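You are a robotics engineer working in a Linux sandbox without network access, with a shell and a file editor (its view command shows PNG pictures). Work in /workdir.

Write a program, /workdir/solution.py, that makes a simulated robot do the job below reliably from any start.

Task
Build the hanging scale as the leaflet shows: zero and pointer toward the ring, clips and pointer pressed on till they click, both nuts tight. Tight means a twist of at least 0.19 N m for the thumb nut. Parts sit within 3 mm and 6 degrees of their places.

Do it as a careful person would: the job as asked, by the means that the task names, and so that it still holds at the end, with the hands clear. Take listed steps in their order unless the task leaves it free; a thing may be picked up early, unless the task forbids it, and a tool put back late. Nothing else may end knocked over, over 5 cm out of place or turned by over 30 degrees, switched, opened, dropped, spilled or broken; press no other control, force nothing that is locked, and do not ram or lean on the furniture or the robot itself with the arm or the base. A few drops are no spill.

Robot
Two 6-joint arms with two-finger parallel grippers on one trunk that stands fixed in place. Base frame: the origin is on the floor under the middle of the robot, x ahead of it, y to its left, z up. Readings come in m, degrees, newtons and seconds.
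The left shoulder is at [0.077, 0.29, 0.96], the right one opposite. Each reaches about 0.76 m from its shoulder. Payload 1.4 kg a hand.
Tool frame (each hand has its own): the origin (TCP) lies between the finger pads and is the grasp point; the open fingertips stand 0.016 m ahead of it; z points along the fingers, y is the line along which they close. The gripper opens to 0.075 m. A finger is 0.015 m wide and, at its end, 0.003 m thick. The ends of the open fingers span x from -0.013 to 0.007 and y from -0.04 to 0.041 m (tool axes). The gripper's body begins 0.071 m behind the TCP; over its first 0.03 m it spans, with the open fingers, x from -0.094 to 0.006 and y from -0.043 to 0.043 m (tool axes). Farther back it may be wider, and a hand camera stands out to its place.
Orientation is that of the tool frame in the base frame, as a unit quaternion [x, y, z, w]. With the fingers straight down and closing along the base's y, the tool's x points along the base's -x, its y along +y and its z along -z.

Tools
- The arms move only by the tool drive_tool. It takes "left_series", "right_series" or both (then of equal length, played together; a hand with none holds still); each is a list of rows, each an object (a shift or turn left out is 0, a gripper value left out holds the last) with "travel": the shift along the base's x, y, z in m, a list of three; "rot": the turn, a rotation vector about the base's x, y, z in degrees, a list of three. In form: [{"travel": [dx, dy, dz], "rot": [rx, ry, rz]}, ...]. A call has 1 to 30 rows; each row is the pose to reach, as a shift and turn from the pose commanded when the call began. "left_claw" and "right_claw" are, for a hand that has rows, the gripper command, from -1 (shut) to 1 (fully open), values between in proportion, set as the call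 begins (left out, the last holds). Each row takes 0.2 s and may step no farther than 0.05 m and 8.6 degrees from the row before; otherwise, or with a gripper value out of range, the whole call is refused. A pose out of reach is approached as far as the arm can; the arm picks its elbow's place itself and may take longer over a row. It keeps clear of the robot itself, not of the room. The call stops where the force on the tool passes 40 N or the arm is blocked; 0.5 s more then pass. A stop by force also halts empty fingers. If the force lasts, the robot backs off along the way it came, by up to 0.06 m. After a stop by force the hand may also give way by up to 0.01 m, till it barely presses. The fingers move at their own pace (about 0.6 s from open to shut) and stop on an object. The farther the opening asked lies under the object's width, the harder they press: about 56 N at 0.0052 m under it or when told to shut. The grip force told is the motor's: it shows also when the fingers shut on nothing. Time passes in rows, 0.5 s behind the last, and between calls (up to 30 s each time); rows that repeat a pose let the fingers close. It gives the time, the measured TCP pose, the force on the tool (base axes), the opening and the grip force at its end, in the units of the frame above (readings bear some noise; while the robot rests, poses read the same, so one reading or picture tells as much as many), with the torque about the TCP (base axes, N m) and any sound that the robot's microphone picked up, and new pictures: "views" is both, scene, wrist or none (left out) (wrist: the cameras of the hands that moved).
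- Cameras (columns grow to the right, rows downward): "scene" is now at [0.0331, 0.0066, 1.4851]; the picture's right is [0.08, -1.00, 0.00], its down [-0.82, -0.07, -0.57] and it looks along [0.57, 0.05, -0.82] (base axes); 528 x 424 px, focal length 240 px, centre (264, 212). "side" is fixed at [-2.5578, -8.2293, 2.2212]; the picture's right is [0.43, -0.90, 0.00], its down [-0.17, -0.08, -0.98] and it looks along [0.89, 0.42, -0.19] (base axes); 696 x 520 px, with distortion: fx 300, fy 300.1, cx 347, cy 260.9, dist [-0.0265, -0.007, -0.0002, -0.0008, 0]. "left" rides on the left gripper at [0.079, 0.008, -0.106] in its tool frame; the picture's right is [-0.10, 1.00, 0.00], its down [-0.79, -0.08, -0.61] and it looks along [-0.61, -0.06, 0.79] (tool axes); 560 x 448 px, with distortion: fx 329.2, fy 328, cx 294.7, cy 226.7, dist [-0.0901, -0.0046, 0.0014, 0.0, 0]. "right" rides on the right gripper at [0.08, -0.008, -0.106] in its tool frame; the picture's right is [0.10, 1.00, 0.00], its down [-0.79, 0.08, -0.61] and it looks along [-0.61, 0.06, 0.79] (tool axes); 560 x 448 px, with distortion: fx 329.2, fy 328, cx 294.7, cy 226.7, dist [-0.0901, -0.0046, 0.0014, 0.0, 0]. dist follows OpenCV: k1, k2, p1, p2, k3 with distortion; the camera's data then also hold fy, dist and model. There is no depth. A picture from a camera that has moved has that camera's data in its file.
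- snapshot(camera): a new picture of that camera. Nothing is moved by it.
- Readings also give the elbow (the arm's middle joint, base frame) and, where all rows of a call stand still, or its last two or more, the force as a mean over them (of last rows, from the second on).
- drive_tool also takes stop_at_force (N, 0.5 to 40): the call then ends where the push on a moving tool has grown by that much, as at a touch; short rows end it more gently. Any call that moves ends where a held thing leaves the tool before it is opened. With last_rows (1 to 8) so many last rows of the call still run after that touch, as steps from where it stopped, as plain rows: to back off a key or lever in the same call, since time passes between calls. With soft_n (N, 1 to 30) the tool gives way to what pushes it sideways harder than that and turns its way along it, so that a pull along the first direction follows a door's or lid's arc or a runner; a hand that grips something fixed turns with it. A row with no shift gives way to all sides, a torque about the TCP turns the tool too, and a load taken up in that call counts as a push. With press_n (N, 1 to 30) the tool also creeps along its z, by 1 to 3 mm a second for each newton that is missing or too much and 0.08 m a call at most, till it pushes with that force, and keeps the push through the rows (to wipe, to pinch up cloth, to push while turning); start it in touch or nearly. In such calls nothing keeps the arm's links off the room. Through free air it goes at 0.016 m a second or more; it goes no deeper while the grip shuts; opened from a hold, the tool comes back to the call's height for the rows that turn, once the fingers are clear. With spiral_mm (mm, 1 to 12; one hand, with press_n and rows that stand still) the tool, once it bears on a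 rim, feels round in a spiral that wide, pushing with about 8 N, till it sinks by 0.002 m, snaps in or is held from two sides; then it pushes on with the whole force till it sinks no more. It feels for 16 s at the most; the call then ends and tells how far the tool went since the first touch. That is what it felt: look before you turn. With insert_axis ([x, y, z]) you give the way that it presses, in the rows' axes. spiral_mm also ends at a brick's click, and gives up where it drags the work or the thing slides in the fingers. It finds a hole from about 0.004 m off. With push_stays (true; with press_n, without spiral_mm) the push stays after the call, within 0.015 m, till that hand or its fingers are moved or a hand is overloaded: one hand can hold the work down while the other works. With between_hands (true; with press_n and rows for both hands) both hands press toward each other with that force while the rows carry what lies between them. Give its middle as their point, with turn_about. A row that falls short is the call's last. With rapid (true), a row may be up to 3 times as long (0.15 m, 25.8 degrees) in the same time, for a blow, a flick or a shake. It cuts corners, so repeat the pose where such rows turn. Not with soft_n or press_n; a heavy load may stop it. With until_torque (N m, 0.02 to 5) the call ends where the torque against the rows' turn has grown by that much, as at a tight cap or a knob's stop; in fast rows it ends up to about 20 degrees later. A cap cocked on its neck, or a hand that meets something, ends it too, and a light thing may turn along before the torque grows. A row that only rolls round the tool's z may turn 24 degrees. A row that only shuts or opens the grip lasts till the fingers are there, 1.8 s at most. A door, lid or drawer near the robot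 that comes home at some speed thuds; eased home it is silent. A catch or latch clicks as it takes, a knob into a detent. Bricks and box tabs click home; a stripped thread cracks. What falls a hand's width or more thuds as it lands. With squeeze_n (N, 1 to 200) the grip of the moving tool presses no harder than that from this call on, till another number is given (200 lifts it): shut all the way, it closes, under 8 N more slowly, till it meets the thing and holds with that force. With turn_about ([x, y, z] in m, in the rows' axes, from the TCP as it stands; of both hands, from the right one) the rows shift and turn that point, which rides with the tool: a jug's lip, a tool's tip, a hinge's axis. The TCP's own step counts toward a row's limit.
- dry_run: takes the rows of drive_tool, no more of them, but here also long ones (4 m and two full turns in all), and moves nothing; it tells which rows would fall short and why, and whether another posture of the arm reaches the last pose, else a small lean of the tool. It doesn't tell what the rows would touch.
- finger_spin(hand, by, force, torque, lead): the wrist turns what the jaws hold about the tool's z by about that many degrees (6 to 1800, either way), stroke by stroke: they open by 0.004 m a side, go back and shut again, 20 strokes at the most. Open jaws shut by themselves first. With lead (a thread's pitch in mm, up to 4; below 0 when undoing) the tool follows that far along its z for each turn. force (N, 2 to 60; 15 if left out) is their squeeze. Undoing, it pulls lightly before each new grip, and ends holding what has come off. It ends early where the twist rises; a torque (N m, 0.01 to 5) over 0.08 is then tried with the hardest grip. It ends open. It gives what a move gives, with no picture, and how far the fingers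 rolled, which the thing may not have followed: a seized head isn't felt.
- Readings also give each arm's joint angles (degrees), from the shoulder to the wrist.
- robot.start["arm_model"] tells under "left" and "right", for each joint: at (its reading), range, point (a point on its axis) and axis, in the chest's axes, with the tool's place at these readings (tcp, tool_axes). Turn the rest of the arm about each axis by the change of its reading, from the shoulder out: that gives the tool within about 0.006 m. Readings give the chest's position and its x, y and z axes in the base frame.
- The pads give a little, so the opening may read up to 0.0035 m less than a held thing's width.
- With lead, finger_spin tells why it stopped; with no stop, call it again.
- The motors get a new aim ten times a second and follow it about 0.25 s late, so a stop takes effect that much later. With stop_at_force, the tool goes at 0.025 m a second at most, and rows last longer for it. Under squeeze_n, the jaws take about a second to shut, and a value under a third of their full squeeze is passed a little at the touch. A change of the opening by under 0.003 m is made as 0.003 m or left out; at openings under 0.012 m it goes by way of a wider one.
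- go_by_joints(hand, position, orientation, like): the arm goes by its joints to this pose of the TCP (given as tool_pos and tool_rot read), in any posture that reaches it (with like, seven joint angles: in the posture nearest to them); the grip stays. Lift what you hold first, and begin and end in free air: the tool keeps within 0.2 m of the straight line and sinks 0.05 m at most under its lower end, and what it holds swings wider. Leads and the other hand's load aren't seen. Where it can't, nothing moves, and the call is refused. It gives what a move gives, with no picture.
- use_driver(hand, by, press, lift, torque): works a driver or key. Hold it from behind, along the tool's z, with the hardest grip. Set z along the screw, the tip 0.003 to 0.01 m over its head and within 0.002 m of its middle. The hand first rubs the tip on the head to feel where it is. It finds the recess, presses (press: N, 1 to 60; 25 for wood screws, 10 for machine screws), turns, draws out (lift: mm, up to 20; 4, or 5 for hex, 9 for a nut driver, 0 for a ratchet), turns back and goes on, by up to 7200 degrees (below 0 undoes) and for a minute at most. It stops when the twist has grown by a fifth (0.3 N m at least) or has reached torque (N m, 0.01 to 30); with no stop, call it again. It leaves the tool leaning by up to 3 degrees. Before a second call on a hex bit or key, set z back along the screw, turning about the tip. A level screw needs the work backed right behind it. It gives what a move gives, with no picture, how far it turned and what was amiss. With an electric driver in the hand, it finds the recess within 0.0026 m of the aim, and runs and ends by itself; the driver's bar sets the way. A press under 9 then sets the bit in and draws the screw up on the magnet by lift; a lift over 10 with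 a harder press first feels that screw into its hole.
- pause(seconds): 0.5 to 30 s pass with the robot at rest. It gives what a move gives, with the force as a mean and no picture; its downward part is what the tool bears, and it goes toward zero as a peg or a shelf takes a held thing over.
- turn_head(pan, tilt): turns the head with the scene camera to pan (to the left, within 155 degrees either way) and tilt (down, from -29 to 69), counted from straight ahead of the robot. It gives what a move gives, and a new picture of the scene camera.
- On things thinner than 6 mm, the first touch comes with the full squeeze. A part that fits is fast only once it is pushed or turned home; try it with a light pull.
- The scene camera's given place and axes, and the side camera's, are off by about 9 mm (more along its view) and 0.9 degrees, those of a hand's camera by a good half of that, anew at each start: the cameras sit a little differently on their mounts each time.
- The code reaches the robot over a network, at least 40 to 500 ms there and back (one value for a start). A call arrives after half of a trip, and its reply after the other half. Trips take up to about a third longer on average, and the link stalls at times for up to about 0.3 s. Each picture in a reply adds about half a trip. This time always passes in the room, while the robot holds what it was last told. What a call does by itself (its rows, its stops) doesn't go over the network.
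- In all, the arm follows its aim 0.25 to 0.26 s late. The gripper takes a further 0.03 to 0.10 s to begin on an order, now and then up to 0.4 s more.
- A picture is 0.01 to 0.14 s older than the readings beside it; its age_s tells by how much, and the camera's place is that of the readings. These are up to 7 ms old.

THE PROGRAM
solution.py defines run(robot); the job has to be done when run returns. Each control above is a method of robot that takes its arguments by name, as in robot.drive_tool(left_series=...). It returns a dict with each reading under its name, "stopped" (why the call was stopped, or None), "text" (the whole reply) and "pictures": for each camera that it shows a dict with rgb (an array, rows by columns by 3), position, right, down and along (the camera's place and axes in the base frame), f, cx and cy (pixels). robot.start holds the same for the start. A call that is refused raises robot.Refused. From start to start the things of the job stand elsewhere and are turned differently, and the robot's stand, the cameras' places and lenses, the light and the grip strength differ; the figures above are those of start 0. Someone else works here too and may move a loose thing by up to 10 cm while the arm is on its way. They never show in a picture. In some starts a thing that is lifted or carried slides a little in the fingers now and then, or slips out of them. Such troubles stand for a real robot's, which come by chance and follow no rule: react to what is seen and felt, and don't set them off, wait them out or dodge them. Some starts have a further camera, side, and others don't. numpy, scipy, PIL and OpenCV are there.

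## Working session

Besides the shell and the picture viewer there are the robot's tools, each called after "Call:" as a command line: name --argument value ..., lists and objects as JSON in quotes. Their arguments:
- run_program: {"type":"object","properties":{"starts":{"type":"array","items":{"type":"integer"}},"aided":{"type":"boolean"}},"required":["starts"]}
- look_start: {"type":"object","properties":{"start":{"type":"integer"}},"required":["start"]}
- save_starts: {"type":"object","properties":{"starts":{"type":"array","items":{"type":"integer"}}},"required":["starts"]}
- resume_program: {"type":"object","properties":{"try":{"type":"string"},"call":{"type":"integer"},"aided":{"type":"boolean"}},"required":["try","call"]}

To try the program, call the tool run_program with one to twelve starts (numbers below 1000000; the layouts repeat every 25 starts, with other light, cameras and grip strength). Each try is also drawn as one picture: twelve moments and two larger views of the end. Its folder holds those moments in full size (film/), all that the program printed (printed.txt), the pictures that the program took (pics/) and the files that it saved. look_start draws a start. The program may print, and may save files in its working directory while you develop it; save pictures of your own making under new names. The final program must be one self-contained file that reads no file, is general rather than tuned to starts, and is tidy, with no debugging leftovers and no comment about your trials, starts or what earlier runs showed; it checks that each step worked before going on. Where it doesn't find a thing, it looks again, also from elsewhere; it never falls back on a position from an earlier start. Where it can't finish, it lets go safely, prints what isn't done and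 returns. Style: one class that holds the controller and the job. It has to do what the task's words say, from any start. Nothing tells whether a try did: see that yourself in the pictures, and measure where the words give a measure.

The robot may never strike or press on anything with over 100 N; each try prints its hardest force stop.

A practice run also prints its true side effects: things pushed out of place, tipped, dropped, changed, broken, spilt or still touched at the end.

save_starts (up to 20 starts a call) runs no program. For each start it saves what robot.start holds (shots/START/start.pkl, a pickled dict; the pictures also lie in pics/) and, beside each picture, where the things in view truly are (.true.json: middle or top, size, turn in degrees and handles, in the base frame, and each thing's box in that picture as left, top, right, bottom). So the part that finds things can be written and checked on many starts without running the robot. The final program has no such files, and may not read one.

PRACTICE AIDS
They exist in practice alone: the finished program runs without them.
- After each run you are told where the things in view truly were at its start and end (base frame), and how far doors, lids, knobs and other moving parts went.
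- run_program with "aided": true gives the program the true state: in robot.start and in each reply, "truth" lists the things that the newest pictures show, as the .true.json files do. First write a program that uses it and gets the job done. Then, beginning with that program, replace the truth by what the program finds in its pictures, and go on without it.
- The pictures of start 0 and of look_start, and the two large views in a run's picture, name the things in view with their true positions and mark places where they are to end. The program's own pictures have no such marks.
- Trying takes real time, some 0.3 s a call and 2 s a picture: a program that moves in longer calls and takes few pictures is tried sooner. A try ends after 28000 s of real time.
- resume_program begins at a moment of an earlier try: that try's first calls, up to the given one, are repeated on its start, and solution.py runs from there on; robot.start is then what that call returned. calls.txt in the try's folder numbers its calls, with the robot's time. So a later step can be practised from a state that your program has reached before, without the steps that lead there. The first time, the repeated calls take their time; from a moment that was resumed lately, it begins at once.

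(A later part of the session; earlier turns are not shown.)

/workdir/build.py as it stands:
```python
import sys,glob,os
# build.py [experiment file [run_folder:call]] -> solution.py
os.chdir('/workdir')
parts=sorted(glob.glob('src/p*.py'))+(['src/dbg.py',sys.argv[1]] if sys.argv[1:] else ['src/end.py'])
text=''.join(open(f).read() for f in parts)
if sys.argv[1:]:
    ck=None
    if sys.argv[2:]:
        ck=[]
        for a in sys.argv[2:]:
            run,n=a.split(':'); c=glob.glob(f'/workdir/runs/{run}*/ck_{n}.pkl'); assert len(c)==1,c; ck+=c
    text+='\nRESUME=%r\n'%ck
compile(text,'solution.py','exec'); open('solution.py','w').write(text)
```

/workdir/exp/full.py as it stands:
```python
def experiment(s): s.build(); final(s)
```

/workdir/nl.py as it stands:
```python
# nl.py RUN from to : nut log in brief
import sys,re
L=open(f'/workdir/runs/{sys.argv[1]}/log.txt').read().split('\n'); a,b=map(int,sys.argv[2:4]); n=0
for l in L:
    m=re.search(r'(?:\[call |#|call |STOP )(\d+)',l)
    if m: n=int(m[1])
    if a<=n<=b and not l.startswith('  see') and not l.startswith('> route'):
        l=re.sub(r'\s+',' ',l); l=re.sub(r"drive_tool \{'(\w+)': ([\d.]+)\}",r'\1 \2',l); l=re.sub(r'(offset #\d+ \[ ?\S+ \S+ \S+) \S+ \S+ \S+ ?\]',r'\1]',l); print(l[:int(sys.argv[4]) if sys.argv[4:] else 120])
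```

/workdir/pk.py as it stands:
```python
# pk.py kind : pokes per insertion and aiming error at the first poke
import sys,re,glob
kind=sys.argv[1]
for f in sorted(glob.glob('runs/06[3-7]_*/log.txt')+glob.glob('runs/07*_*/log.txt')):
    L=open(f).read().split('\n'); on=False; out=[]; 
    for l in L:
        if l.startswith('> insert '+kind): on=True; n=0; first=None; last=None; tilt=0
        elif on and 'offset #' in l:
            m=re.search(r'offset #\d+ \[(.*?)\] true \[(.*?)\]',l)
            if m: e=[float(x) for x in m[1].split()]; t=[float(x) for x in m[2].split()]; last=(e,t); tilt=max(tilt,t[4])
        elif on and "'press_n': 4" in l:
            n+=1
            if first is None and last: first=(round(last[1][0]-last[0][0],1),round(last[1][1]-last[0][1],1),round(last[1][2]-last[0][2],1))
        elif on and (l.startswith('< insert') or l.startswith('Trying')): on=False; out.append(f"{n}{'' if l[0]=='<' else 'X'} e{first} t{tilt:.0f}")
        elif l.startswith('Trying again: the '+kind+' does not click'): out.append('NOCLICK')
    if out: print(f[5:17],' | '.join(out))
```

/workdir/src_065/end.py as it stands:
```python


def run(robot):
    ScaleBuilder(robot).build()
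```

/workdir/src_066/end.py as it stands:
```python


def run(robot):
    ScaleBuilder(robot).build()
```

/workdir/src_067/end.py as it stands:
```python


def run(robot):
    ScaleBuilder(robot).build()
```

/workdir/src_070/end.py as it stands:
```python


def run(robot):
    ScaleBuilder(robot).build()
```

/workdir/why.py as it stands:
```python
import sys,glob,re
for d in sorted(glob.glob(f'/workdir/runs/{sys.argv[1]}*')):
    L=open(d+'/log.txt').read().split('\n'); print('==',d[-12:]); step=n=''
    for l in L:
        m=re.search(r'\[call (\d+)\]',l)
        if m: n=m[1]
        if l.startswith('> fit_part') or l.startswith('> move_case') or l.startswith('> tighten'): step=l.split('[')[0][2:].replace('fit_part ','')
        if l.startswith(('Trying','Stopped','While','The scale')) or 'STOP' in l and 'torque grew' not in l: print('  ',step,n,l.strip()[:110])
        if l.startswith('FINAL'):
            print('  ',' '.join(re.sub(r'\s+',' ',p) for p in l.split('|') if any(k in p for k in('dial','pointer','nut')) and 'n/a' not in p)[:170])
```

View /workdir/v/a.png

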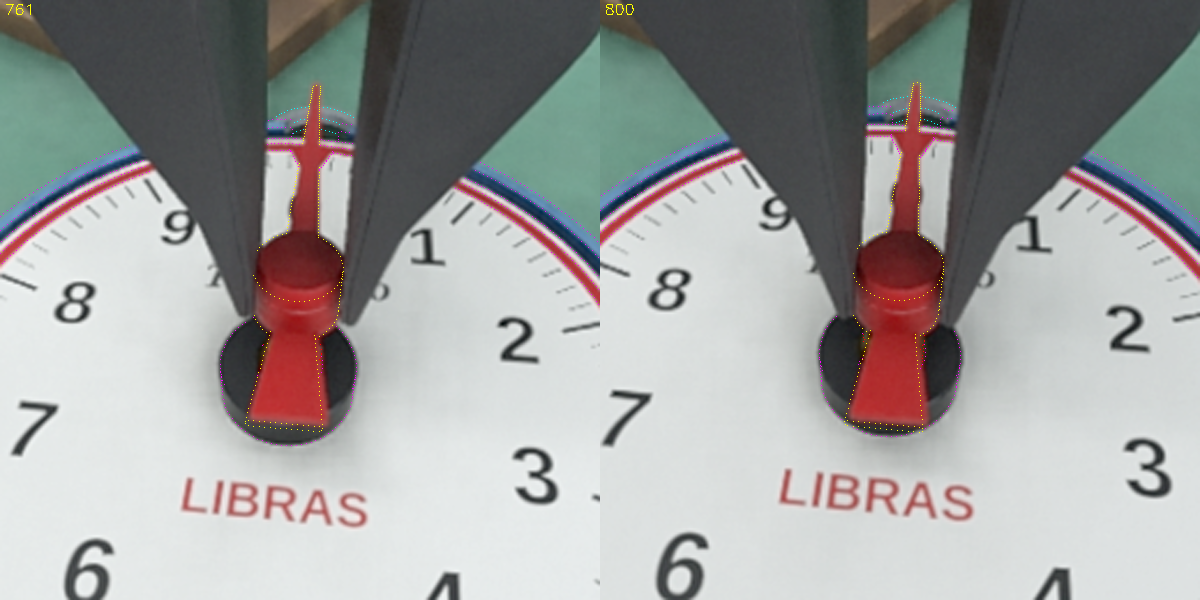

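```bash
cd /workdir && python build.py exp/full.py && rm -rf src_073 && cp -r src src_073
```

```text
(no output)
```

Call:
run_program --starts '[216,217,218,219,220,221,222,223,224,225,226,227]' --aided true

```text
start 216: the program ran to its end; ended at 2219 s after 993 calls; force stops 0; side effects: none; picture: runs/073_start216/film.png
truly, at the start (base frame, m): ring hanger middle [0.491, -0.382, 0.748], turned -21.0 degrees; hook bar middle [0.672, -0.265, 0.748], turned 120.0 degrees; coil spring middle [0.416, 0.034, 0.746], turned -84.0 degrees; coil spring middle [0.442, -0.15, 0.746], turned -112.0 degrees; brass pinion middle [0.47, 0.145, 0.778], turned -90.0 degrees; bearing bridge middle [0.471, 0.293, 0.76], turned -91.0 degrees; scale dial middle [0.74, -0.453, 0.745], turned -13.0 degrees; glazed cover middle [0.737, 0.299, 0.755], turned 22.0 degrees; scale pointer middle [0.454, -0.578, 0.746], turned -166.0 degrees; push clip middle [0.509, 0.477, 0.746], turned -91.0 degrees; thumb nut middle [0.655, 0.116, 0.753], turned 128.0 degrees; push clip middle [0.434, 0.259, 0.754], turned 30.0 degrees; thumb nut middle [0.533, 0.127, 0.753], turned 105.0 degrees; scale case middle [0.575, -0.05, 0.791], turned -90.0 degrees
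truly, at the end (base frame, m): ring hanger middle [0.343, 0.089, 0.752], turned 31.0 degrees; hook bar middle [0.421, -0.043, 0.752], turned 30.0 degrees; coil spring middle [0.36, -0.007, 0.753], turned 30.0 degrees; coil spring middle [0.419, 0.029, 0.753], turned -150.0 degrees; brass pinion middle [0.391, 0.009, 0.774], turned -104.0 degrees; bearing bridge middle [0.39, 0.009, 0.765], turned -149.0 degrees; scale dial middle [0.391, 0.009, 0.787], turned 30.0 degrees; glazed cover middle [0.737, 0.299, 0.755], turned 22.0 degrees; scale pointer middle [0.361, -0.203, 0.746], turned 88.0 degrees; push clip middle [0.441, 0.038, 0.774], turned 14.0 degrees; thumb nut middle [0.655, 0.116, 0.753], turned 128.0 degrees; thumb nut middle [0.533, 0.127, 0.753], turned 105.0 degrees
350 views, clock 2219 calls 993 cpu 179 MB 232

start 217: the program ran to its end; ended at 1651 s after 1018 calls; force stops 0; side effects: none; picture: runs/073_start217/film.png
truly, at the start (base frame, m): ring hanger middle [0.409, -0.204, 0.748], turned 131.0 degrees; hook bar middle [0.576, -0.144, 0.748], turned -77.0 degrees; coil spring middle [0.44, -0.021, 0.746], turned 108.0 degrees; coil spring middle [0.455, 0.105, 0.746], turned -138.0 degrees; brass pinion middle [0.47, 0.295, 0.778], turned -90.0 degrees; bearing bridge middle [0.468, 0.44, 0.76], turned -91.0 degrees; scale dial middle [0.64, -0.345, 0.745], turned 121.0 degrees; glazed cover middle [0.672, 0.464, 0.755], turned -176.0 degrees; scale pointer middle [0.502, -0.283, 0.746], turned -5.0 degrees; push clip middle [0.428, 0.393, 0.754], turned -13.0 degrees; thumb nut middle [0.66, 0.325, 0.753], turned 78.0 degrees; push clip middle [0.353, 0.383, 0.746], turned -123.0 degrees; thumb nut middle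 [0.417, 0.35, 0.764], turned -90.0 degrees; scale case middle [0.575, 0.1, 0.791], turned -90.0 degrees
truly, at the end (base frame, m): ring hanger middle [0.48, -0.054, 0.752], turned -107.0 degrees; hook bar middle [0.333, -0.01, 0.752], turned -107.0 degrees; scale dial middle [0.39, -0.028, 0.787], turned -107.0 degrees; glazed cover middle [0.391, -0.028, 0.801], turned 74.0 degrees; scale pointer middle [0.412, -0.034, 0.803], turned -106.0 degrees; thumb nut middle [0.36, -0.129, 0.812], turned -78.0 degrees; thumb nut middle [0.421, 0.074, 0.812], turned -150.0 degrees
283 views, clock 1651 calls 1018 cpu 169 MB 251

start 218: the program ran to its end; ended at 2342 s after 1633 calls; force stops 2, the hardest at 45 N; side effects: none; picture: runs/073_start218/film.png
truly, at the start (base frame, m): ring hanger middle [0.41, -0.365, 0.748], turned -136.0 degrees; hook bar middle [0.62, -0.022, 0.748], turned 88.0 degrees; coil spring middle [0.372, 0.281, 0.746], turned 12.0 degrees; coil spring middle [0.391, -0.164, 0.746], turned -139.0 degrees; brass pinion middle [0.42, 0.395, 0.778], turned -90.0 degrees; bearing bridge middle [0.42, 0.542, 0.76], turned -90.0 degrees; scale dial middle [0.622, -0.237, 0.745], turned -94.0 degrees; glazed cover middle [0.692, 0.594, 0.755], turned 166.0 degrees; scale pointer middle [0.361, -0.015, 0.746], turned 10.0 degrees; thumb nut middle [0.382, 0.518, 0.761], turned -79.0 degrees; push clip middle [0.326, 0.549, 0.748], turned -101.0 degrees; thumb nut middle [0.518, 0.371, 0.753], turned -82.0 degrees; scale case middle [0.525, 0.2, 0.791], turned -90.0 degrees
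truly, at the end (base frame, m): ring hanger middle [0.445, -0.028, 0.752], turned -123.0 degrees; hook bar middle [0.318, 0.059, 0.752], turned -123.0 degrees; bearing bridge middle [0.368, 0.024, 0.765], turned 56.0 degrees; scale dial middle [0.367, 0.025, 0.787], turned -125.0 degrees; glazed cover middle [0.692, 0.594, 0.755], turned 166.0 degrees; scale pointer middle [0.355, -0.201, 0.746], turned 0.0 degrees; thumb nut middle [0.38, 0.517, 0.761], turned -174.0 degrees; thumb nut middle [0.518, 0.371, 0.753], turned -82.0 degrees
483 views, clock 2342 calls 1633 cpu 265 MB 313

start 219: the program ran to its end; ended at 1814 s after 1107 calls; force stops 0; side effects: none; picture: runs/073_start219/film.png
truly, at the start (base frame, m): ring hanger middle [0.469, -0.278, 0.748], turned -33.0 degrees; hook bar middle [0.707, -0.191, 0.748], turned 1.0 degrees; coil spring middle [0.55, -0.144, 0.746], turned -71.0 degrees; coil spring middle [0.45, 0.136, 0.746], turned 175.0 degrees; brass pinion middle [0.52, 0.245, 0.778], turned -90.0 degrees; bearing bridge middle [0.52, 0.392, 0.76], turned -90.0 degrees; scale dial middle [0.658, -0.425, 0.745], turned 118.0 degrees; glazed cover middle [0.795, 0.398, 0.755], turned 55.0 degrees; scale pointer middle [0.469, -0.464, 0.746], turned 57.0 degrees; push clip middle [0.43, 0.324, 0.746], turned -14.0 degrees; thumb nut middle [0.501, 0.108, 0.753], turned -146.0 degrees; push clip middle [0.593, 0.468, 0.746], turned 152.0 degrees; thumb nut middle [0.468, 0.444, 0.761], turned -152.0 degrees
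truly, at the end (base frame, m): ring hanger middle [0.526, -0.234, 0.752], turned -77.0 degrees; hook bar middle [0.376, -0.268, 0.752], turned -77.0 degrees; brass pinion middle [0.436, -0.255, 0.774], turned -125.0 degrees; scale dial middle [0.436, -0.255, 0.787], turned -77.0 degrees; glazed cover middle [0.436, -0.256, 0.801], turned -77.0 degrees; scale pointer middle [0.457, -0.25, 0.803], turned -77.0 degrees; thumb nut middle [0.46, -0.358, 0.812], turned -163.0 degrees; thumb nut middle [0.412, -0.152, 0.812], turned -132.0 degrees; scale case middle [0.436, -0.255, 0.773], turned -77.0 degrees
321 views, clock 1814 calls 1107 cpu 164 MB 224

start 220: the program ran to its end; ended at 1833 s after 1130 calls; force stops 0; side effects: none; picture: runs/073_start220/film.png
truly, at the start (base frame, m): ring hanger middle [0.408, -0.268, 0.748], turned 127.0 degrees; hook bar middle [0.64, -0.2, 0.748], turned -86.0 degrees; coil spring middle [0.431, -0.094, 0.746], turned -133.0 degrees; coil spring middle [0.444, 0.075, 0.746], turned 175.0 degrees; brass pinion middle [0.47, 0.195, 0.778], turned -90.0 degrees; bearing bridge middle [0.468, 0.31, 0.759], turned -89.0 degrees; scale dial middle [0.637, -0.379, 0.745], turned 61.0 degrees; glazed cover middle [0.703, 0.384, 0.755], turned 38.0 degrees; scale pointer middle [0.403, -0.454, 0.746], turned 144.0 degrees; push clip middle [0.402, 0.317, 0.754], turned -15.0 degrees; thumb nut middle [0.372, 0.138, 0.753], turned -39.0 degrees; push clip middle [0.521, 0.3, 0.746], turned 76.0 degrees; thumb nut middle [0.366, 0.046, 0.753], turned 141.0 degrees; scale case middle [0.575, 0.0, 0.791], turned -90.0 degrees
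truly, at the end (base frame, m): ring hanger middle [0.436, -0.093, 0.752], turned -156.0 degrees; hook bar middle [0.373, 0.047, 0.752], turned -156.0 degrees; brass pinion middle [0.398, -0.009, 0.774], turned -141.0 degrees; scale dial middle [0.397, -0.008, 0.787], turned -156.0 degrees; glazed cover middle [0.397, -0.009, 0.801], turned 24.0 degrees; scale pointer middle [0.406, -0.029, 0.803], turned -157.0 degrees; thumb nut middle [0.301, -0.052, 0.812], turned -20.0 degrees; thumb nut middle [0.495, 0.034, 0.812], turned 31.0 degrees
307 views, clock 1833 calls 1130 cpu 187 MB 216

start 221: the program ran to its end; ended at 1710 s after 1041 calls; force stops 0; side effects: none; picture: runs/073_start221/film.png
truly, at the start (base frame, m): ring hanger middle [0.467, -0.281, 0.748], turned -87.0 degrees; hook bar middle [0.549, -0.174, 0.748], turned -86.0 degrees; coil spring middle [0.459, 0.047, 0.746], turned -34.0 degrees; coil spring middle [0.419, -0.06, 0.746], turned -118.0 degrees; brass pinion middle [0.47, 0.245, 0.778], turned -90.0 degrees; bearing bridge middle [0.443, 0.344, 0.756], turned -91.0 degrees; scale dial middle [0.634, -0.358, 0.745], turned 178.0 degrees; glazed cover middle [0.725, 0.409, 0.755], turned 52.0 degrees; scale pointer middle [0.404, -0.408, 0.746], turned 137.0 degrees; push clip middle [0.404, 0.355, 0.754], turned 37.0 degrees; thumb nut middle [0.36, 0.254, 0.751], turned -173.0 degrees; push clip middle [0.459, 0.177, 0.746], turned -27.0 degrees; thumb nut middle [0.398, 0.15, 0.753], turned 61.0 degrees; scale case middle [0.575, 0.05, 0.791], turned -90.0 degrees
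truly, at the end (base frame, m): ring hanger middle [0.47, -0.11, 0.752], turned -123.0 degrees; hook bar middle [0.341, -0.026, 0.752], turned -123.0 degrees; scale dial middle [0.392, -0.059, 0.787], turned -123.0 degrees; glazed cover middle [0.392, -0.058, 0.801], turned -123.0 degrees; scale pointer middle [0.411, -0.071, 0.803], turned -123.0 degrees; thumb nut middle [0.45, 0.029, 0.812], turned 46.0 degrees; thumb nut middle [0.334, -0.148, 0.812], turned -84.0 degrees
297 views, clock 1710 calls 1041 cpu 171 MB 213

start 222: the program ran to its end; ended at 2340 s after 1108 calls; force stops 0; side effects: none; picture: runs/073_start222/film.png
truly, at the start (base frame, m): ring hanger middle [0.417, -0.38, 0.748], turned 133.0 degrees; hook bar middle [0.726, 0.162, 0.748], turned 175.0 degrees; coil spring middle [0.407, 0.199, 0.746], turned 146.0 degrees; coil spring middle [0.414, -0.094, 0.746], turned -3.0 degrees; brass pinion middle [0.47, 0.345, 0.778], turned -90.0 degrees; bearing bridge middle [0.462, 0.493, 0.76], turned -94.0 degrees; scale dial middle [0.689, -0.324, 0.745], turned -99.0 degrees; glazed cover middle [0.649, 0.516, 0.755], turned 108.0 degrees; scale pointer middle [0.735, -0.094, 0.746], turned -67.0 degrees; push clip middle [0.556, 0.323, 0.746], turned -138.0 degrees; thumb nut middle [0.432, 0.035, 0.753], turned 140.0 degrees; thumb nut middle [0.402, 0.585, 0.754], turned 97.0 degrees; scale case middle [0.575, 0.15, 0.791], turned -90.0 degrees
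truly, at the end (base frame, m): ring hanger middle [0.486, -0.052, 0.752], turned -126.0 degrees; hook bar middle [0.361, 0.038, 0.752], turned -125.0 degrees; scale dial middle [0.411, 0.002, 0.787], turned -125.0 degrees; glazed cover middle [0.41, 0.003, 0.801], turned 54.0 degrees; scale pointer middle [0.428, -0.01, 0.803], turned -126.0 degrees; thumb nut middle [0.473, 0.088, 0.812], turned 13.0 degrees; thumb nut middle [0.349, -0.084, 0.812], turned 28.0 degrees
304 views, clock 2339 calls 1108 cpu 185 MB 255

start 223: the program ran to its end; ended at 2463 s after 1276 calls; force stops 0; side effects: none; picture: runs/073_start223/film.png
truly, at the start (base frame, m): ring hanger middle [0.442, -0.205, 0.748], turned -164.0 degrees; hook bar middle [0.616, -0.114, 0.748], turned 84.0 degrees; coil spring middle [0.438, -0.001, 0.746], turned -16.0 degrees; coil spring middle [0.426, 0.194, 0.746], turned 140.0 degrees; brass pinion middle [0.47, 0.345, 0.778], turned -90.0 degrees; bearing bridge middle [0.449, 0.46, 0.759], turned -79.0 degrees; scale dial middle [0.753, -0.302, 0.745], turned 46.0 degrees; glazed cover middle [0.785, 0.478, 0.755], turned 150.0 degrees; scale pointer middle [0.492, -0.354, 0.746], turned -101.0 degrees; push clip middle [0.516, 0.355, 0.746], turned -53.0 degrees; thumb nut middle [0.592, 0.408, 0.753], turned -148.0 degrees; push clip middle [0.371, 0.381, 0.746], turned 78.0 degrees; thumb nut middle [0.578, 0.323, 0.753], turned -60.0 degrees; scale case middle [0.575, 0.15, 0.791], turned -90.0 degrees
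truly, at the end (base frame, m): ring hanger middle [0.486, -0.054, 0.752], turned -119.0 degrees; hook bar middle [0.353, 0.022, 0.752], turned -121.0 degrees; scale dial middle [0.406, -0.008, 0.787], turned -121.0 degrees; glazed cover middle [0.406, -0.008, 0.801], turned 60.0 degrees; scale pointer middle [0.425, -0.02, 0.803], turned -121.0 degrees; thumb nut middle [0.353, -0.1, 0.812], turned -76.0 degrees; thumb nut middle [0.459, 0.083, 0.812], turned -104.0 degrees
368 views, clock 2463 calls 1276 cpu 243 MB 252

start 224: the program ran to its end; ended at 1740 s after 1106 calls; force stops 0; side effects: none; picture: runs/073_start224/film.png
truly, at the start (base frame, m): ring hanger middle [0.439, -0.273, 0.748], turned -155.0 degrees; hook bar middle [0.652, -0.138, 0.748], turned 101.0 degrees; coil spring middle [0.408, -0.091, 0.746], turned 147.0 degrees; coil spring middle [0.417, 0.14, 0.746], turned 90.0 degrees; brass pinion middle [0.47, 0.245, 0.778], turned -90.0 degrees; bearing bridge middle [0.421, 0.393, 0.751], turned -91.0 degrees; scale dial middle [0.696, -0.302, 0.745], turned -178.0 degrees; glazed cover middle [0.681, 0.4, 0.755], turned 27.0 degrees; scale pointer middle [0.547, -0.364, 0.746], turned 170.0 degrees; push clip middle [0.507, 0.552, 0.746], turned -141.0 degrees; thumb nut middle [0.363, 0.317, 0.753], turned 22.0 degrees; push clip middle [0.465, 0.53, 0.746], turned 168.0 degrees; thumb nut middle [0.438, 0.192, 0.753], turned 131.0 degrees; scale case middle [0.575, 0.05, 0.791], turned -90.0 degrees
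truly, at the end (base frame, m): ring hanger middle [0.451, -0.097, 0.752], turned -140.0 degrees; hook bar middle [0.352, 0.019, 0.752], turned -139.0 degrees; brass pinion middle [0.391, -0.027, 0.774], turned -139.0 degrees; scale dial middle [0.391, -0.027, 0.787], turned -139.0 degrees; glazed cover middle [0.391, -0.026, 0.801], turned -140.0 degrees; scale pointer middle [0.405, -0.044, 0.803], turned -140.0 degrees; thumb nut middle [0.311, -0.096, 0.812], turned -144.0 degrees; thumb nut middle [0.472, 0.042, 0.812], turned 99.0 degrees
307 views, clock 1740 calls 1106 cpu 181 MB 226

start 225: the program ran to its end; ended at 1153 s after 533 calls; force stops 0; side effects: scale spring0 on the floor; picture: runs/073_start225/film.png
truly, at the start (base frame, m): ring hanger middle [0.416, -0.203, 0.748], turned 169.0 degrees; hook bar middle [0.584, -0.107, 0.748], turned -85.0 degrees; coil spring middle [0.441, 0.048, 0.746], turned -1.0 degrees; coil spring middle [0.728, 0.085, 0.746], turned 120.0 degrees; brass pinion middle [0.47, 0.295, 0.778], turned -90.0 degrees; bearing bridge middle [0.456, 0.444, 0.76], turned -92.0 degrees; scale dial middle [0.685, -0.309, 0.745], turned 174.0 degrees; glazed cover middle [0.717, 0.446, 0.755], turned 55.0 degrees; scale pointer middle [0.468, -0.356, 0.746], turned -115.0 degrees; push clip middle [0.358, 0.332, 0.746], turned -82.0 degrees; thumb nut middle [0.372, 0.186, 0.753], turned 129.0 degrees; thumb nut middle [0.392, 0.029, 0.753], turned 124.0 degrees; scale case middle [0.575, 0.1, 0.791], turned -90.0 degrees
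truly, at the end (base frame, m): ring hanger middle [0.495, -0.062, 0.752], turned -90.0 degrees; hook bar middle [0.341, -0.062, 0.752], turned -91.0 degrees; coil spring middle [0.297, -0.366, 0.007], turned 4.0 degrees; coil spring middle [0.728, 0.085, 0.746], turned 120.0 degrees; brass pinion middle [0.47, 0.295, 0.778], turned -90.0 degrees; bearing bridge middle [0.456, 0.444, 0.76], turned -92.0 degrees; scale dial middle [0.685, -0.309, 0.745], turned 174.0 degrees; glazed cover middle [0.717, 0.446, 0.755], turned 55.0 degrees; scale pointer middle [0.468, -0.356, 0.746], turned -115.0 degrees; push clip middle [0.358, 0.332, 0.746], turned -82.0 degrees; thumb nut middle [0.372, 0.186, 0.753], turned 129.0 degrees; push clip middle [0.47, 0.582, 0.746], turned -164.0 degrees; thumb nut middle [0.396, 0.096, 0.753], turned 16.0 degrees
190 views, clock 1153 calls 533 cpu 90 MB 241

start 226: the program ran to its end; ended at 1065 s after 443 calls; force stops 0; side effects: none; picture: runs/073_start226/film.png
truly, at the start (base frame, m): ring hanger middle [0.38, -0.341, 0.748], turned 132.0 degrees; hook bar middle [0.61, -0.223, 0.748], turned 91.0 degrees; coil spring middle [0.504, -0.358, 0.746], turned 180.0 degrees; coil spring middle [0.409, -0.163, 0.746], turned -175.0 degrees; brass pinion middle [0.47, 0.145, 0.778], turned -90.0 degrees; bearing bridge middle [0.47, 0.292, 0.76], turned -90.0 degrees; scale dial middle [0.635, -0.494, 0.745], turned -101.0 degrees; glazed cover middle [0.686, 0.278, 0.755], turned 88.0 degrees; scale pointer middle [0.703, -0.332, 0.746], turned -81.0 degrees; push clip middle [0.473, 0.478, 0.746], turned 177.0 degrees; thumb nut middle [0.429, 0.287, 0.761], turned -95.0 degrees; push clip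 middle [0.447, 0.033, 0.746], turned 124.0 degrees; thumb nut middle [0.371, 0.15, 0.753], turned 180.0 degrees; scale case middle [0.575, -0.05, 0.791], turned -90.0 degrees
truly, at the end (base frame, m): ring hanger middle [0.411, -0.187, 0.762], turned 149.0 degrees; hook bar middle [0.372, 0.064, 0.752], turned -149.0 degrees; coil spring middle [0.504, -0.358, 0.746], turned 180.0 degrees; coil spring middle [0.409, -0.162, 0.746], turned -177.0 degrees; brass pinion middle [0.47, 0.145, 0.778], turned -90.0 degrees; bearing bridge middle [0.47, 0.292, 0.76], turned -90.0 degrees; scale dial middle [0.635, -0.494, 0.745], turned -101.0 degrees; glazed cover middle [0.686, 0.278, 0.755], turned 88.0 degrees; scale pointer middle [0.703, -0.332, 0.746], turned -81.0 degrees; thumb nut middle [0.429, 0.287, 0.761], turned -95.0 degrees; thumb nut middle [0.462, 0.424, 0.753], turned 30.0 degrees
151 views, clock 1065 calls 443 cpu 83 MB 214

start 227: the program ran to its end; ended at 1927 s after 1238 calls; force stops 0; side effects: none; picture: runs/073_start227/film.png
truly, at the start (base frame, m): ring hanger middle [0.387, -0.35, 0.748], turned -4.0 degrees; hook bar middle [0.671, -0.201, 0.748], turned -80.0 degrees; coil spring middle [0.406, -0.081, 0.746], turned 37.0 degrees; coil spring middle [0.474, -0.271, 0.746], turned -163.0 degrees; brass pinion middle [0.47, 0.195, 0.778], turned -90.0 degrees; bearing bridge middle [0.47, 0.342, 0.76], turned -90.0 degrees; scale dial middle [0.639, -0.415, 0.745], turned -124.0 degrees; glazed cover middle [0.71, 0.354, 0.755], turned 166.0 degrees; scale pointer middle [0.41, -0.498, 0.746], turned 92.0 degrees; push clip middle [0.406, 0.472, 0.746], turned -163.0 degrees; thumb nut middle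 [0.428, 0.378, 0.761], turned -40.0 degrees; push clip middle [0.446, 0.464, 0.746], turned 74.0 degrees; thumb nut middle [0.403, 0.056, 0.753], turned 164.0 degrees
truly, at the end (base frame, m): ring hanger middle [0.365, 0.091, 0.752], turned 18.0 degrees; hook bar middle [0.411, -0.055, 0.752], turned 19.0 degrees; scale dial middle [0.392, 0.003, 0.787], turned 19.0 degrees; glazed cover middle [0.393, 0.001, 0.801], turned -163.0 degrees; scale pointer middle [0.387, 0.024, 0.803], turned 16.0 degrees; thumb nut middle [0.494, 0.034, 0.812], turned 153.0 degrees; thumb nut middle [0.292, -0.029, 0.812], turned 45.0 degrees
349 views, clock 1926 calls 1238 cpu 227 MB 222
```

```bash
cd /workdir && python why.py 073 2>&1 | cut -c1-170; python pk.py pointer | tail -11
```

```text
== 073_start216
   clip 1  521 STOP 564 drive_tool stopped in row 5 (left hand): it sank and bears again, or is held from two sides; the comm
   pointer 0  630 Trying again: the pointer does not click.
   pointer 0  932 Stopped, as no pointer found. Not fitted: pointer, cover, nut, nut
    dial [ 0. 0. -0.5 0. 0. ]   pointer [-114.2 -179.7 -58. 58. 90. ]   nut [288. 31.2 -64.8 0. 90. ]   nut [ 76. 31.2 -64.8 0. 90. ]
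== 073_start217
   pinion 0  317 Trying again: the pinion has slipped.
   tighten 1  893 The scale is built.
    dial [ 0.3 -1. -0.5 0. 0. ]   pointer [-0. 0.8 -1. 1. 0. ]   nut [-0.3 -1.1 -5.8 -0. 0. ]   nut [-0.3 -0.1 -5.8 0. 0. ]
== 073_start218
   bridge 0  387 Trying again: the case has moved.
   dial 0  718 STOP 773 drive_tool stopped in row 2 (right hand): the force on the tool passed its limit at 45 N (the reading
   dial 0  718 Trying again: the hand met something, or lost its load.
   dial 0  799 Trying again: the dial does not go on.
   dial 0  1026 Trying again: the dial does not go on.
   dial 0  1277 STOP 1295 drive_tool stopped in row 5 (right hand): it sank and bears again, or is held from two sides; the co
   dial 0  1277 STOP 1309 drive_tool stopped in row 2 (right hand): the force on the tool passed its limit at 40 N (the readin
   dial 0  1277 Trying again: the hand met something, or lost its load.
   pointer 0  1361 Trying again: the pointer does not click.
   pointer 0  1419 Trying again: the pointer does not click.
   pointer 0  1473 Trying again: the pointer does not click.
   pointer 0  1520 Trying again: the pointer does not click.
   pointer 0  1556 Trying again: the pointer does not click.
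   pointer 0  1607 Trying again: the pointer does not click.
   pointer 0  1607 Stopped, as a step failed again and again. Not fitted: pointer, cover, nut, nut
    dial [ 1.1 -1.6 -0.5 0. 0. ]   pointer [210.4 130.2 -58. 125. 0. ]   nut [-262.9 -76.4 -64.8 0. 90. ]   nut [-474.9 -76.4 -64.8 0. 90. ]
== 073_start219
   tighten 1  980 The scale is built.
    dial [ 0. 0. -0.5 0. 0. ]   pointer [-0.1 0.6 -1. 0. 0. ]   nut [ 0.2 -0.2 -5.8 -0. 0. ]   nut [-0.2 0.2 -5.8 -0. 0. ]
== 073_start220
   move_case  121 STOP 123 drive_tool stopped in row 3 (left hand): the held thing left the tool; the commanded pose is now the 
   move_case  121 Trying again: the arm met something on its way, or lost its load.
   tighten 1  1009 The scale is built.
    dial [ 0.5 -1.3 -0.5 0. 0. ]   pointer [ 0.5 0.5 -1. -1. 0. ]   nut [-0.1 0.2 -5.8 -0. 0. ]   nut [ 0.1 -0.2 -5.8 0. 0. ]
== 073_start221
   pointer 0  514 STOP 623 drive_tool stopped in row 5 (right hand): it sank and bears again, or is held from two sides; the com
   tighten 1  905 The scale is built.
    dial [ 0. 0. -0.5 0. 0. ]   pointer [-0.3 1.5 -1. 0. 0. ]   nut [ 0.6 0.7 -5.8 0. 0. ]   nut [ 0.2 -0.2 -5.8 0. 0. ]
== 073_start222
   pointer 0  614 Trying again: the pointer does not click.
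   tighten 1  979 The scale is built.
    dial [ 0. 0. -0.5 1. 0. ]   pointer [-0.3 -0.2 -1. 0. 0. ]   nut [-0. -0.4 -5.8 0. 0. ]   nut [ 0. 0.4 -5.8 0. 0. ]
== 073_start223
   pointer 0  493 Trying again: the pointer does not go on.
   tighten 1  1147 The scale is built.
    dial [-0.9 -0.5 -0.5 -1. 0. ]   pointer [-0.3 1. -1. -1. 0. ]   nut [-0.2 -0.1 -5.8 0. 0. ]   nut [-0.7 -0.4 -5.8 0. 0. ]
== 073_start224
   tighten 1  979 The scale is built.
    dial [ 0. 0. -0.5 1. 0. ]   pointer [ 0.2 1. -1. 0. 0. ]   nut [-0.4 -0.8 -5.8 -0. 0. ]   nut [-0.4 1.4 -5.8 -0. 0. ]
== 073_start225
   spring 0  306 STOP 317 drive_tool stopped in row 1 (right hand): the held thing left the tool; the commanded pose is now the
   spring 0  306 Trying again: the hand met something, or lost its load.
   spring 0  447 Stopped, as no spring found. Not fitted: spring, spring, pinion, bridge, clip, clip, dial, pointer, cover, nut
    dial [247. 283. -42.5 -96. 0. ]   pointer [285.1 47. -58. -25. 0. ]   nut [-52. -6. -64.8 0. 90. ]   nut [-264. -6. -64.8 0. 90. ]
== 073_start226
   hanger 0  227 STOP 228 drive_tool stopped in row 12 (right hand): the held thing left the tool; the commanded pose is now th
   hanger 0  227 Trying again: the arm met something on its way, or lost its load.
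   hanger 0  362 Stopped, as no hanger found. Not fitted: hanger, spring, spring, pinion, bridge, clip, clip, dial, pointer, co
    dial [ 52.1 554.2 -42.5 49. 0. ]   pointer [-68.2 440.4 -58. 69. 0. ]   nut [ -54. -225.2 -56.8 0. 90. ]   nut [-266. -225.2 -56.8 0. 90. ]
== 073_start227
   tighten 1  939 The scale is built.
    dial [-0.7 1.2 -0.5 2. 0. ]   pointer [ 0.3 1.8 -1. -1. 0. ]   nut [ 0.3 -0.1 -5.8 0. 0. ]   nut [-0.1 1.1 -5.8 0. 0. ]
072_start214 3 e(0.2, 0.8, 1.8) t2
073_start216 1 e(1.3, -1.4, 2.9) t2 | NOCLICK
073_start217 2 e(1.0, 1.4, 0.6) t1
073_start218 1 e(-0.3, 0.4, 0.6) t2 | NOCLICK | 1 e(0.7, 0.5, 0.5) t7 | NOCLICK | 1 e(-1.0, 0.4, -0.9) t2 | NOCLICK | 1 e(0.7, 0.9, 1.1) t2 | NOCLICK | 1 e(-1.0, 0.1, -1.5) t2 | NOCLICK | 1 e(-0.9, -0.6, -1.0) t2 | NOCLICK
073_start219 8 e(1.5, 0.2, -1.5) t3
073_start220 1 e(0.2, -0.5, 0.2) t2
073_start221 6 e(0.1, -0.7, 0.4) t2
073_start222 1 e(0.5, -1.4, 5.3) t4 | NOCLICK | 1 e(-1.1, 0.9, 2.5) t1
073_start223 12X e(-0.7, 2.0, -0.2) t2 | 7 e(-1.0, 2.8, -0.2) t2
073_start224 1 e(-0.5, 0.9, 0.3) t1
073_start227 4 e(-0.0, 0.0, -0.5) t2
```

```bash
cd /workdir && echo == 216; python nl.py 073_start216 600 700 170 | grep -v "^<route\|^ grip\|^> draw" | head -50; echo == 218; python nl.py 073_start218 340 470 150 | grep -v "^<route\|^ grip\|^> draw" | head -70
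```

```text
== 216
 offset #601 [-1. 0.5 18.8] true [-0.9 0.5 18.5 1. 0. ]
 offset #605 [-1.2 0.4 20.] true [-1.4 -0.4 19.5 1. 1. ]
 offset #608 [-0.7 0.6 21.1] true [-0.9 0.5 20.5 1. 1. ]
 offset #610 [-0.3 -0.1 20.8] true [-0.5 -0.9 20.5 1. 1. ]
 call 611 press_n 4 r [386.3 11.9 801.9] F [-3.3 -2.3 6.8] w 25.2 51.4 
 offset #612 [ 1.8 -1.3 -0.8] true [ 1.2 -1.9 -0.5 1. 0. ]
< insert None
RELEASE dial #618 est [ 1.1 -0.3 -1.2] true [ 2.2 -0.1 -0.5 0. 0. ]
< fit_part None
CHECKPOINT insert ('dial', 0) 618 t=1229
> fit_part pointer 0 [call 618]
> take pointer [call 618]
 lower left 0.9 Fz 8.8
< take True
> insert pointer [call 630]
 offset #633 [ 0.2 -1.7 21.6] true [ 1.6 -2.3 25. 0. 2. ]
 offset #635 [ 0.6 -1.4 18.7] true [ 1.6 -2.3 22. 0. 2. ]
 offset #637 [-0.1 -1. 17.] true [ 0.7 -1.8 20. 0. 2. ]
 offset #640 [-0.5 1.1 10.4] true [ 0.7 -0.4 14. 1. 1. ]
 offset #644 [-0.7 0.9 13.2] true [ 0.7 -0.4 16. 1. 1. ]
 offset #648 [ 0.8 0.9 13.1] true [ 1.6 -0.9 17. 1. 1. ]
 offset #650 [ 0.3 0.5 12.1] true [ 1.6 -0.9 15. 1. 1. ]
 call 651 press_n 4 r [392.5 9. 820.9] F [3.2 3.1 7.9] w 15.0 52.2 
 offset #652 [ 0.4 0.7 1.8] true [ 0.2 -1.3 6. 1. 1. ]
< insert None
 bear 653 [ -0. -0. -10.] moved [-0.7 -0.5 -0.3 0.2 0.3 0. ] F [-7. -4.9 7.4] 
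 bear 654 [ -0. -0. -18.] moved [ 0.5 0.3 0.4 -0.3 0.2 0. ] F [1.7 2.2 7.2] 
 bear 655 [ -0. -0. -26.] moved [ 0.3 -1.2 -5.1 0. -0.2 -0. ] F [ 6.4 5.6 -1.2] 
 bear 656 [ -0. -0. -26.] moved [-0.5 1. -0.4 -0.1 0. 0.3] F [ 5.2 4.3 -1.3] 
Trying again: the pointer does not click.
> empty_hands [call 656]
 call 657 stop_at_force 25 r [392.6 8.8 844.3] F [ 0.6 0. -2.2] w 14.7 52.0 
> put pointer [call 657]
 lower left -0.3 Fz 10.6
> seek pointer [call 666]
== 218
 call 342 press_n 4 r [346.8 -18.5 760.8] F [-2. -2.3 7.3] w 11.9 57.3 
 offset #343 [ 0.5 -0.1 0.3] true [ 1. -0.4 0.5 1.2 0. ]
< insert None
RELEASE spring #346 est [ 0.3 -0.1 0.3] true [ 1. -0.4 0.5 1.2 0. ]
< fit_part None
CHECKPOINT insert ('spring', 1) 346 t=594
> fit_part pinion 0 [call 346]
> take pinion [call 346]
 lower left -0.8 Fz 1.3
< take True
> insert pinion [call 356]
 offset #358 [ 2.2 -5.4 69.1] true [ 3.6 -6. 68. -0. 1. ]
 offset #361 [ 2.1 -0.7 68.] true [ 3.6 -0.2 67. -0. 1. ]
 offset #364 [-0.6 0.3 23.9] true [ 0.9 0.5 23. -0. 1. ]
 offset #368 [ 0.9 1.2 27.7] true [ 1.7 1. 27. -0. 1. ]
 offset #372 [ 0. -0.2 24.8] true [ 1.4 -0.3 24. -0. 1. ]
 call 373 press_n 4 l [365. 12.1 794.2] F [-3.4 2.1 4.8] w 10.7 57.2 
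 offset #374 [-0. 0.6 0.8] true [ 1.4 -0.3 0. -0. 1. ]
< insert None
RELEASE pinion #377 est [0. 0. 0.] true [ 0.9 0.5 0. -0. 0. ]
< fit_part None
CHECKPOINT insert ('pinion', 0) 377 t=638
> fit_part bridge 0 [call 377]
> take bridge [call 377]
 lower left -0.4 Fz 4.0
< take True
> insert bridge [call 387]
 offset #390 [-4.2 -2.9 54.5] true [-5.7 -2.2 59. 1. 18. ]
 offset #392 [-1.3 0.2 49.1] true [-1. 1.7 54. 0. 19. ]
 offset #396 [-0.9 -0.9 48.6] true [ 0. 0. 54. 0. 19.]
 offset #399 [-0.9 -1. 41.1] true [ 0. 0. 47. 0. 19.]
 offset #403 [-0.9 -1.4 40.4] true [-0.9 -0.5 46. 0. 19. ]
 offset #406 [-0.3 0. 41.9] true [ 0.3 1.4 47. 0. 19. ]
 call 407 press_n 4 l [353.1 -7.5 804.6] F [ 0.7 -1.5 7.3] w 19.4 57.0 
 offset #408 [-0.6 -1.6 23.7] true [-0.9 -0.5 29. 1. 19. ]
 offset #412 [ 2.4 -2.3 19.7] true [ 0.5 -0.9 29. 1. 22. ]
 offset #416 [ 3. -2.4 17.8] true [-1.7 -1. 28. 0. 16. ]
 offset #420 [ 3.1 -2.5 17.1] true [-1.7 -1. 28. -1. 16. ]
 offset #423 [ 3. -2.6 17.2] true [-1.7 -1. 28. -1. 16. ]
 offset #427 [ 2.6 -3.3 17.3] true [-1.7 -1. 28. -1. 17. ]
 call 431 press_n 4 l [370.4 2.3 799.6] F [-0.2 -4.2 5.5] w 19.4 56.8 
 offset #432 [ 3.3 -2.5 16.5] true [-1.7 -1. 28. -1. 17. ]
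 offset #435 [ 6.6 -3.7 15.] true [-0.5 -0.3 28. -1. 16. ]
 offset #439 [ 5.7 -3.6 16.4] true [-1. 0.6 29. -2. 16. ]
 offset #443 [ 6.6 -2.4 16.] true [-1.8 0.1 29. -1. 15. ]
 offset #447 [ 7. -1.9 16.4] true [-1. 0.5 29. 1. 15. ]
Trying again: the case has moved.
> empty_hands [call 451]
 call 452 stop_at_force 25 l [378.2 36.5 825.7] F [-18.3 -9.9 -2.1] w 19.4 57.1 
> put bridge [call 452]
 note 453 left hand out of reach, approached as far as the arm can: row 18 (row 18: joint 4 at its end (1 is at the shoulder); short by 0.003 m and 3.
 lower left -2.0 Fz 11.2
> seek_case [call 461]
 lower left 4.1 Fz 2.5
```

```bash
cd /workdir && echo == 225; python nl.py 073_start225 280 330 200 | grep -v "^<route\|^> draw" | head -50; echo == 226; python nl.py 073_start226 195 250 200 | grep -v "^> draw" | head -50
```

```text
== 225
 offset #282 [-0.2 -1.5 72.] true [ 0. -1.5 72. 0. 0. ]
 offset #284 [-0.5 -1. 69.3] true [ 0. -0.5 69. 0. 0. ]
 offset #287 [-1.5 -0.1 18.2] true [-0.3 0.5 19. 1. 0. ]
 offset #291 [-0.3 -1.8 17.4] true [ 0.7 -1.5 18. 1. 1. ]
 offset #295 [ 1.3 -1.7 18.5] true [ 2. -1.5 19. 0. 0. ]
 offset #298 [ 0.1 0.5 20.6] true [ 0. 1.5 21. 0. 0. ]
 offset #301 [ 0. 0.3 18.9] true [ 0. 0.5 19. 0. 0. ]
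 call 302 press_n 4 r [453.1 -84. 758.7] F [-0.5 0.5 7. ] w 9.2 55.8 
 offset #303 [ 0.5 0.2 0.7] true [0. 0.5 0. 0. 0. ]
< insert None
 grip w 23.1
RELEASE hanger #306 est [-0. 0.2 0.6] true [0. 0.5 0. 0. 0. ]
< fit_part None
CHECKPOINT insert ('hanger', 0) 306 t=587
> fit_part spring 0 [call 306]
> take spring [call 306]
 lower left -2.9 Fz 8.8
 grip w 11.9
 STOP 317 drive_tool stopped in row 1 (right hand): the held thing left the tool; the commanded pose is now the measured one
 note 317 heard: thud | stopped in row 1 (right hand): the held thing left the tool; the commanded pose is now the measured one
Trying again: the hand met something, or lost its load.
> empty_hands [call 317]
 call 318 stop_at_force 25 r [ 377.8 -375.9 810.6] F [ 0.3 0.8 -2.8] w 0.0 41.1 
 grip w 12.9
> seek spring [call 320]
== 226
 offset #198 [ 0.9 -1.4 20.1] true [ 0.7 -3.3 18.5 0. 0. ]
 offset #202 [ 0.2 -0.7 20.9] true [-0.4 -2.8 19.5 1. 0. ]
 offset #206 [ 0.6 -1. 16.] true [ 0.1 -1.9 15.5 1. 0. ]
 call 210 press_n 4 r [382.6 23.7 757.6] F [2.7 3.8 6. ] w 6.1 51.2 
 offset #211 [ 0.3 0.3 1.3] true [ 0.6 -1. 0.5 1. 0. ]
< insert None
 grip w 24.1
RELEASE hook bar #214 est [ 0.5 -0.5 0.4] true [ 0.6 -1. -0.5 1. 0. ]
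< fit_part None
CHECKPOINT insert ('hook bar', 0) 214 t=437
> fit_part hanger 0 [call 214]
<route 5.0 right 60 tilt 1 from [ 413.2 -314.5 739.8] h131.8 t1.3 to None cpu 0.0
<route 5.0 right 60 tilt 1 from [ 413.2 -314.5 739.8] h131.8 t1.3 to None cpu 0.0
> take hanger [call 214]
 lower left -1.1 Fz 5.8
 grip w 9.4
< take True
> insert hanger [call 227]
 STOP 228 drive_tool stopped in row 12 (right hand): the held thing left the tool; the commanded pose is now the measured one
 note 228 stopped in row 12 (right hand): the held thing left the tool; the commanded pose is now the measured one
Trying again: the arm met something on its way, or lost its load.
> empty_hands [call 229]
 call 230 stop_at_force 25 r [ 433. -109.2 879.3] F [-2. -0.3 -1.7] w 0.0 38.5 
 grip w 18.0
> seek hanger [call 232]
```

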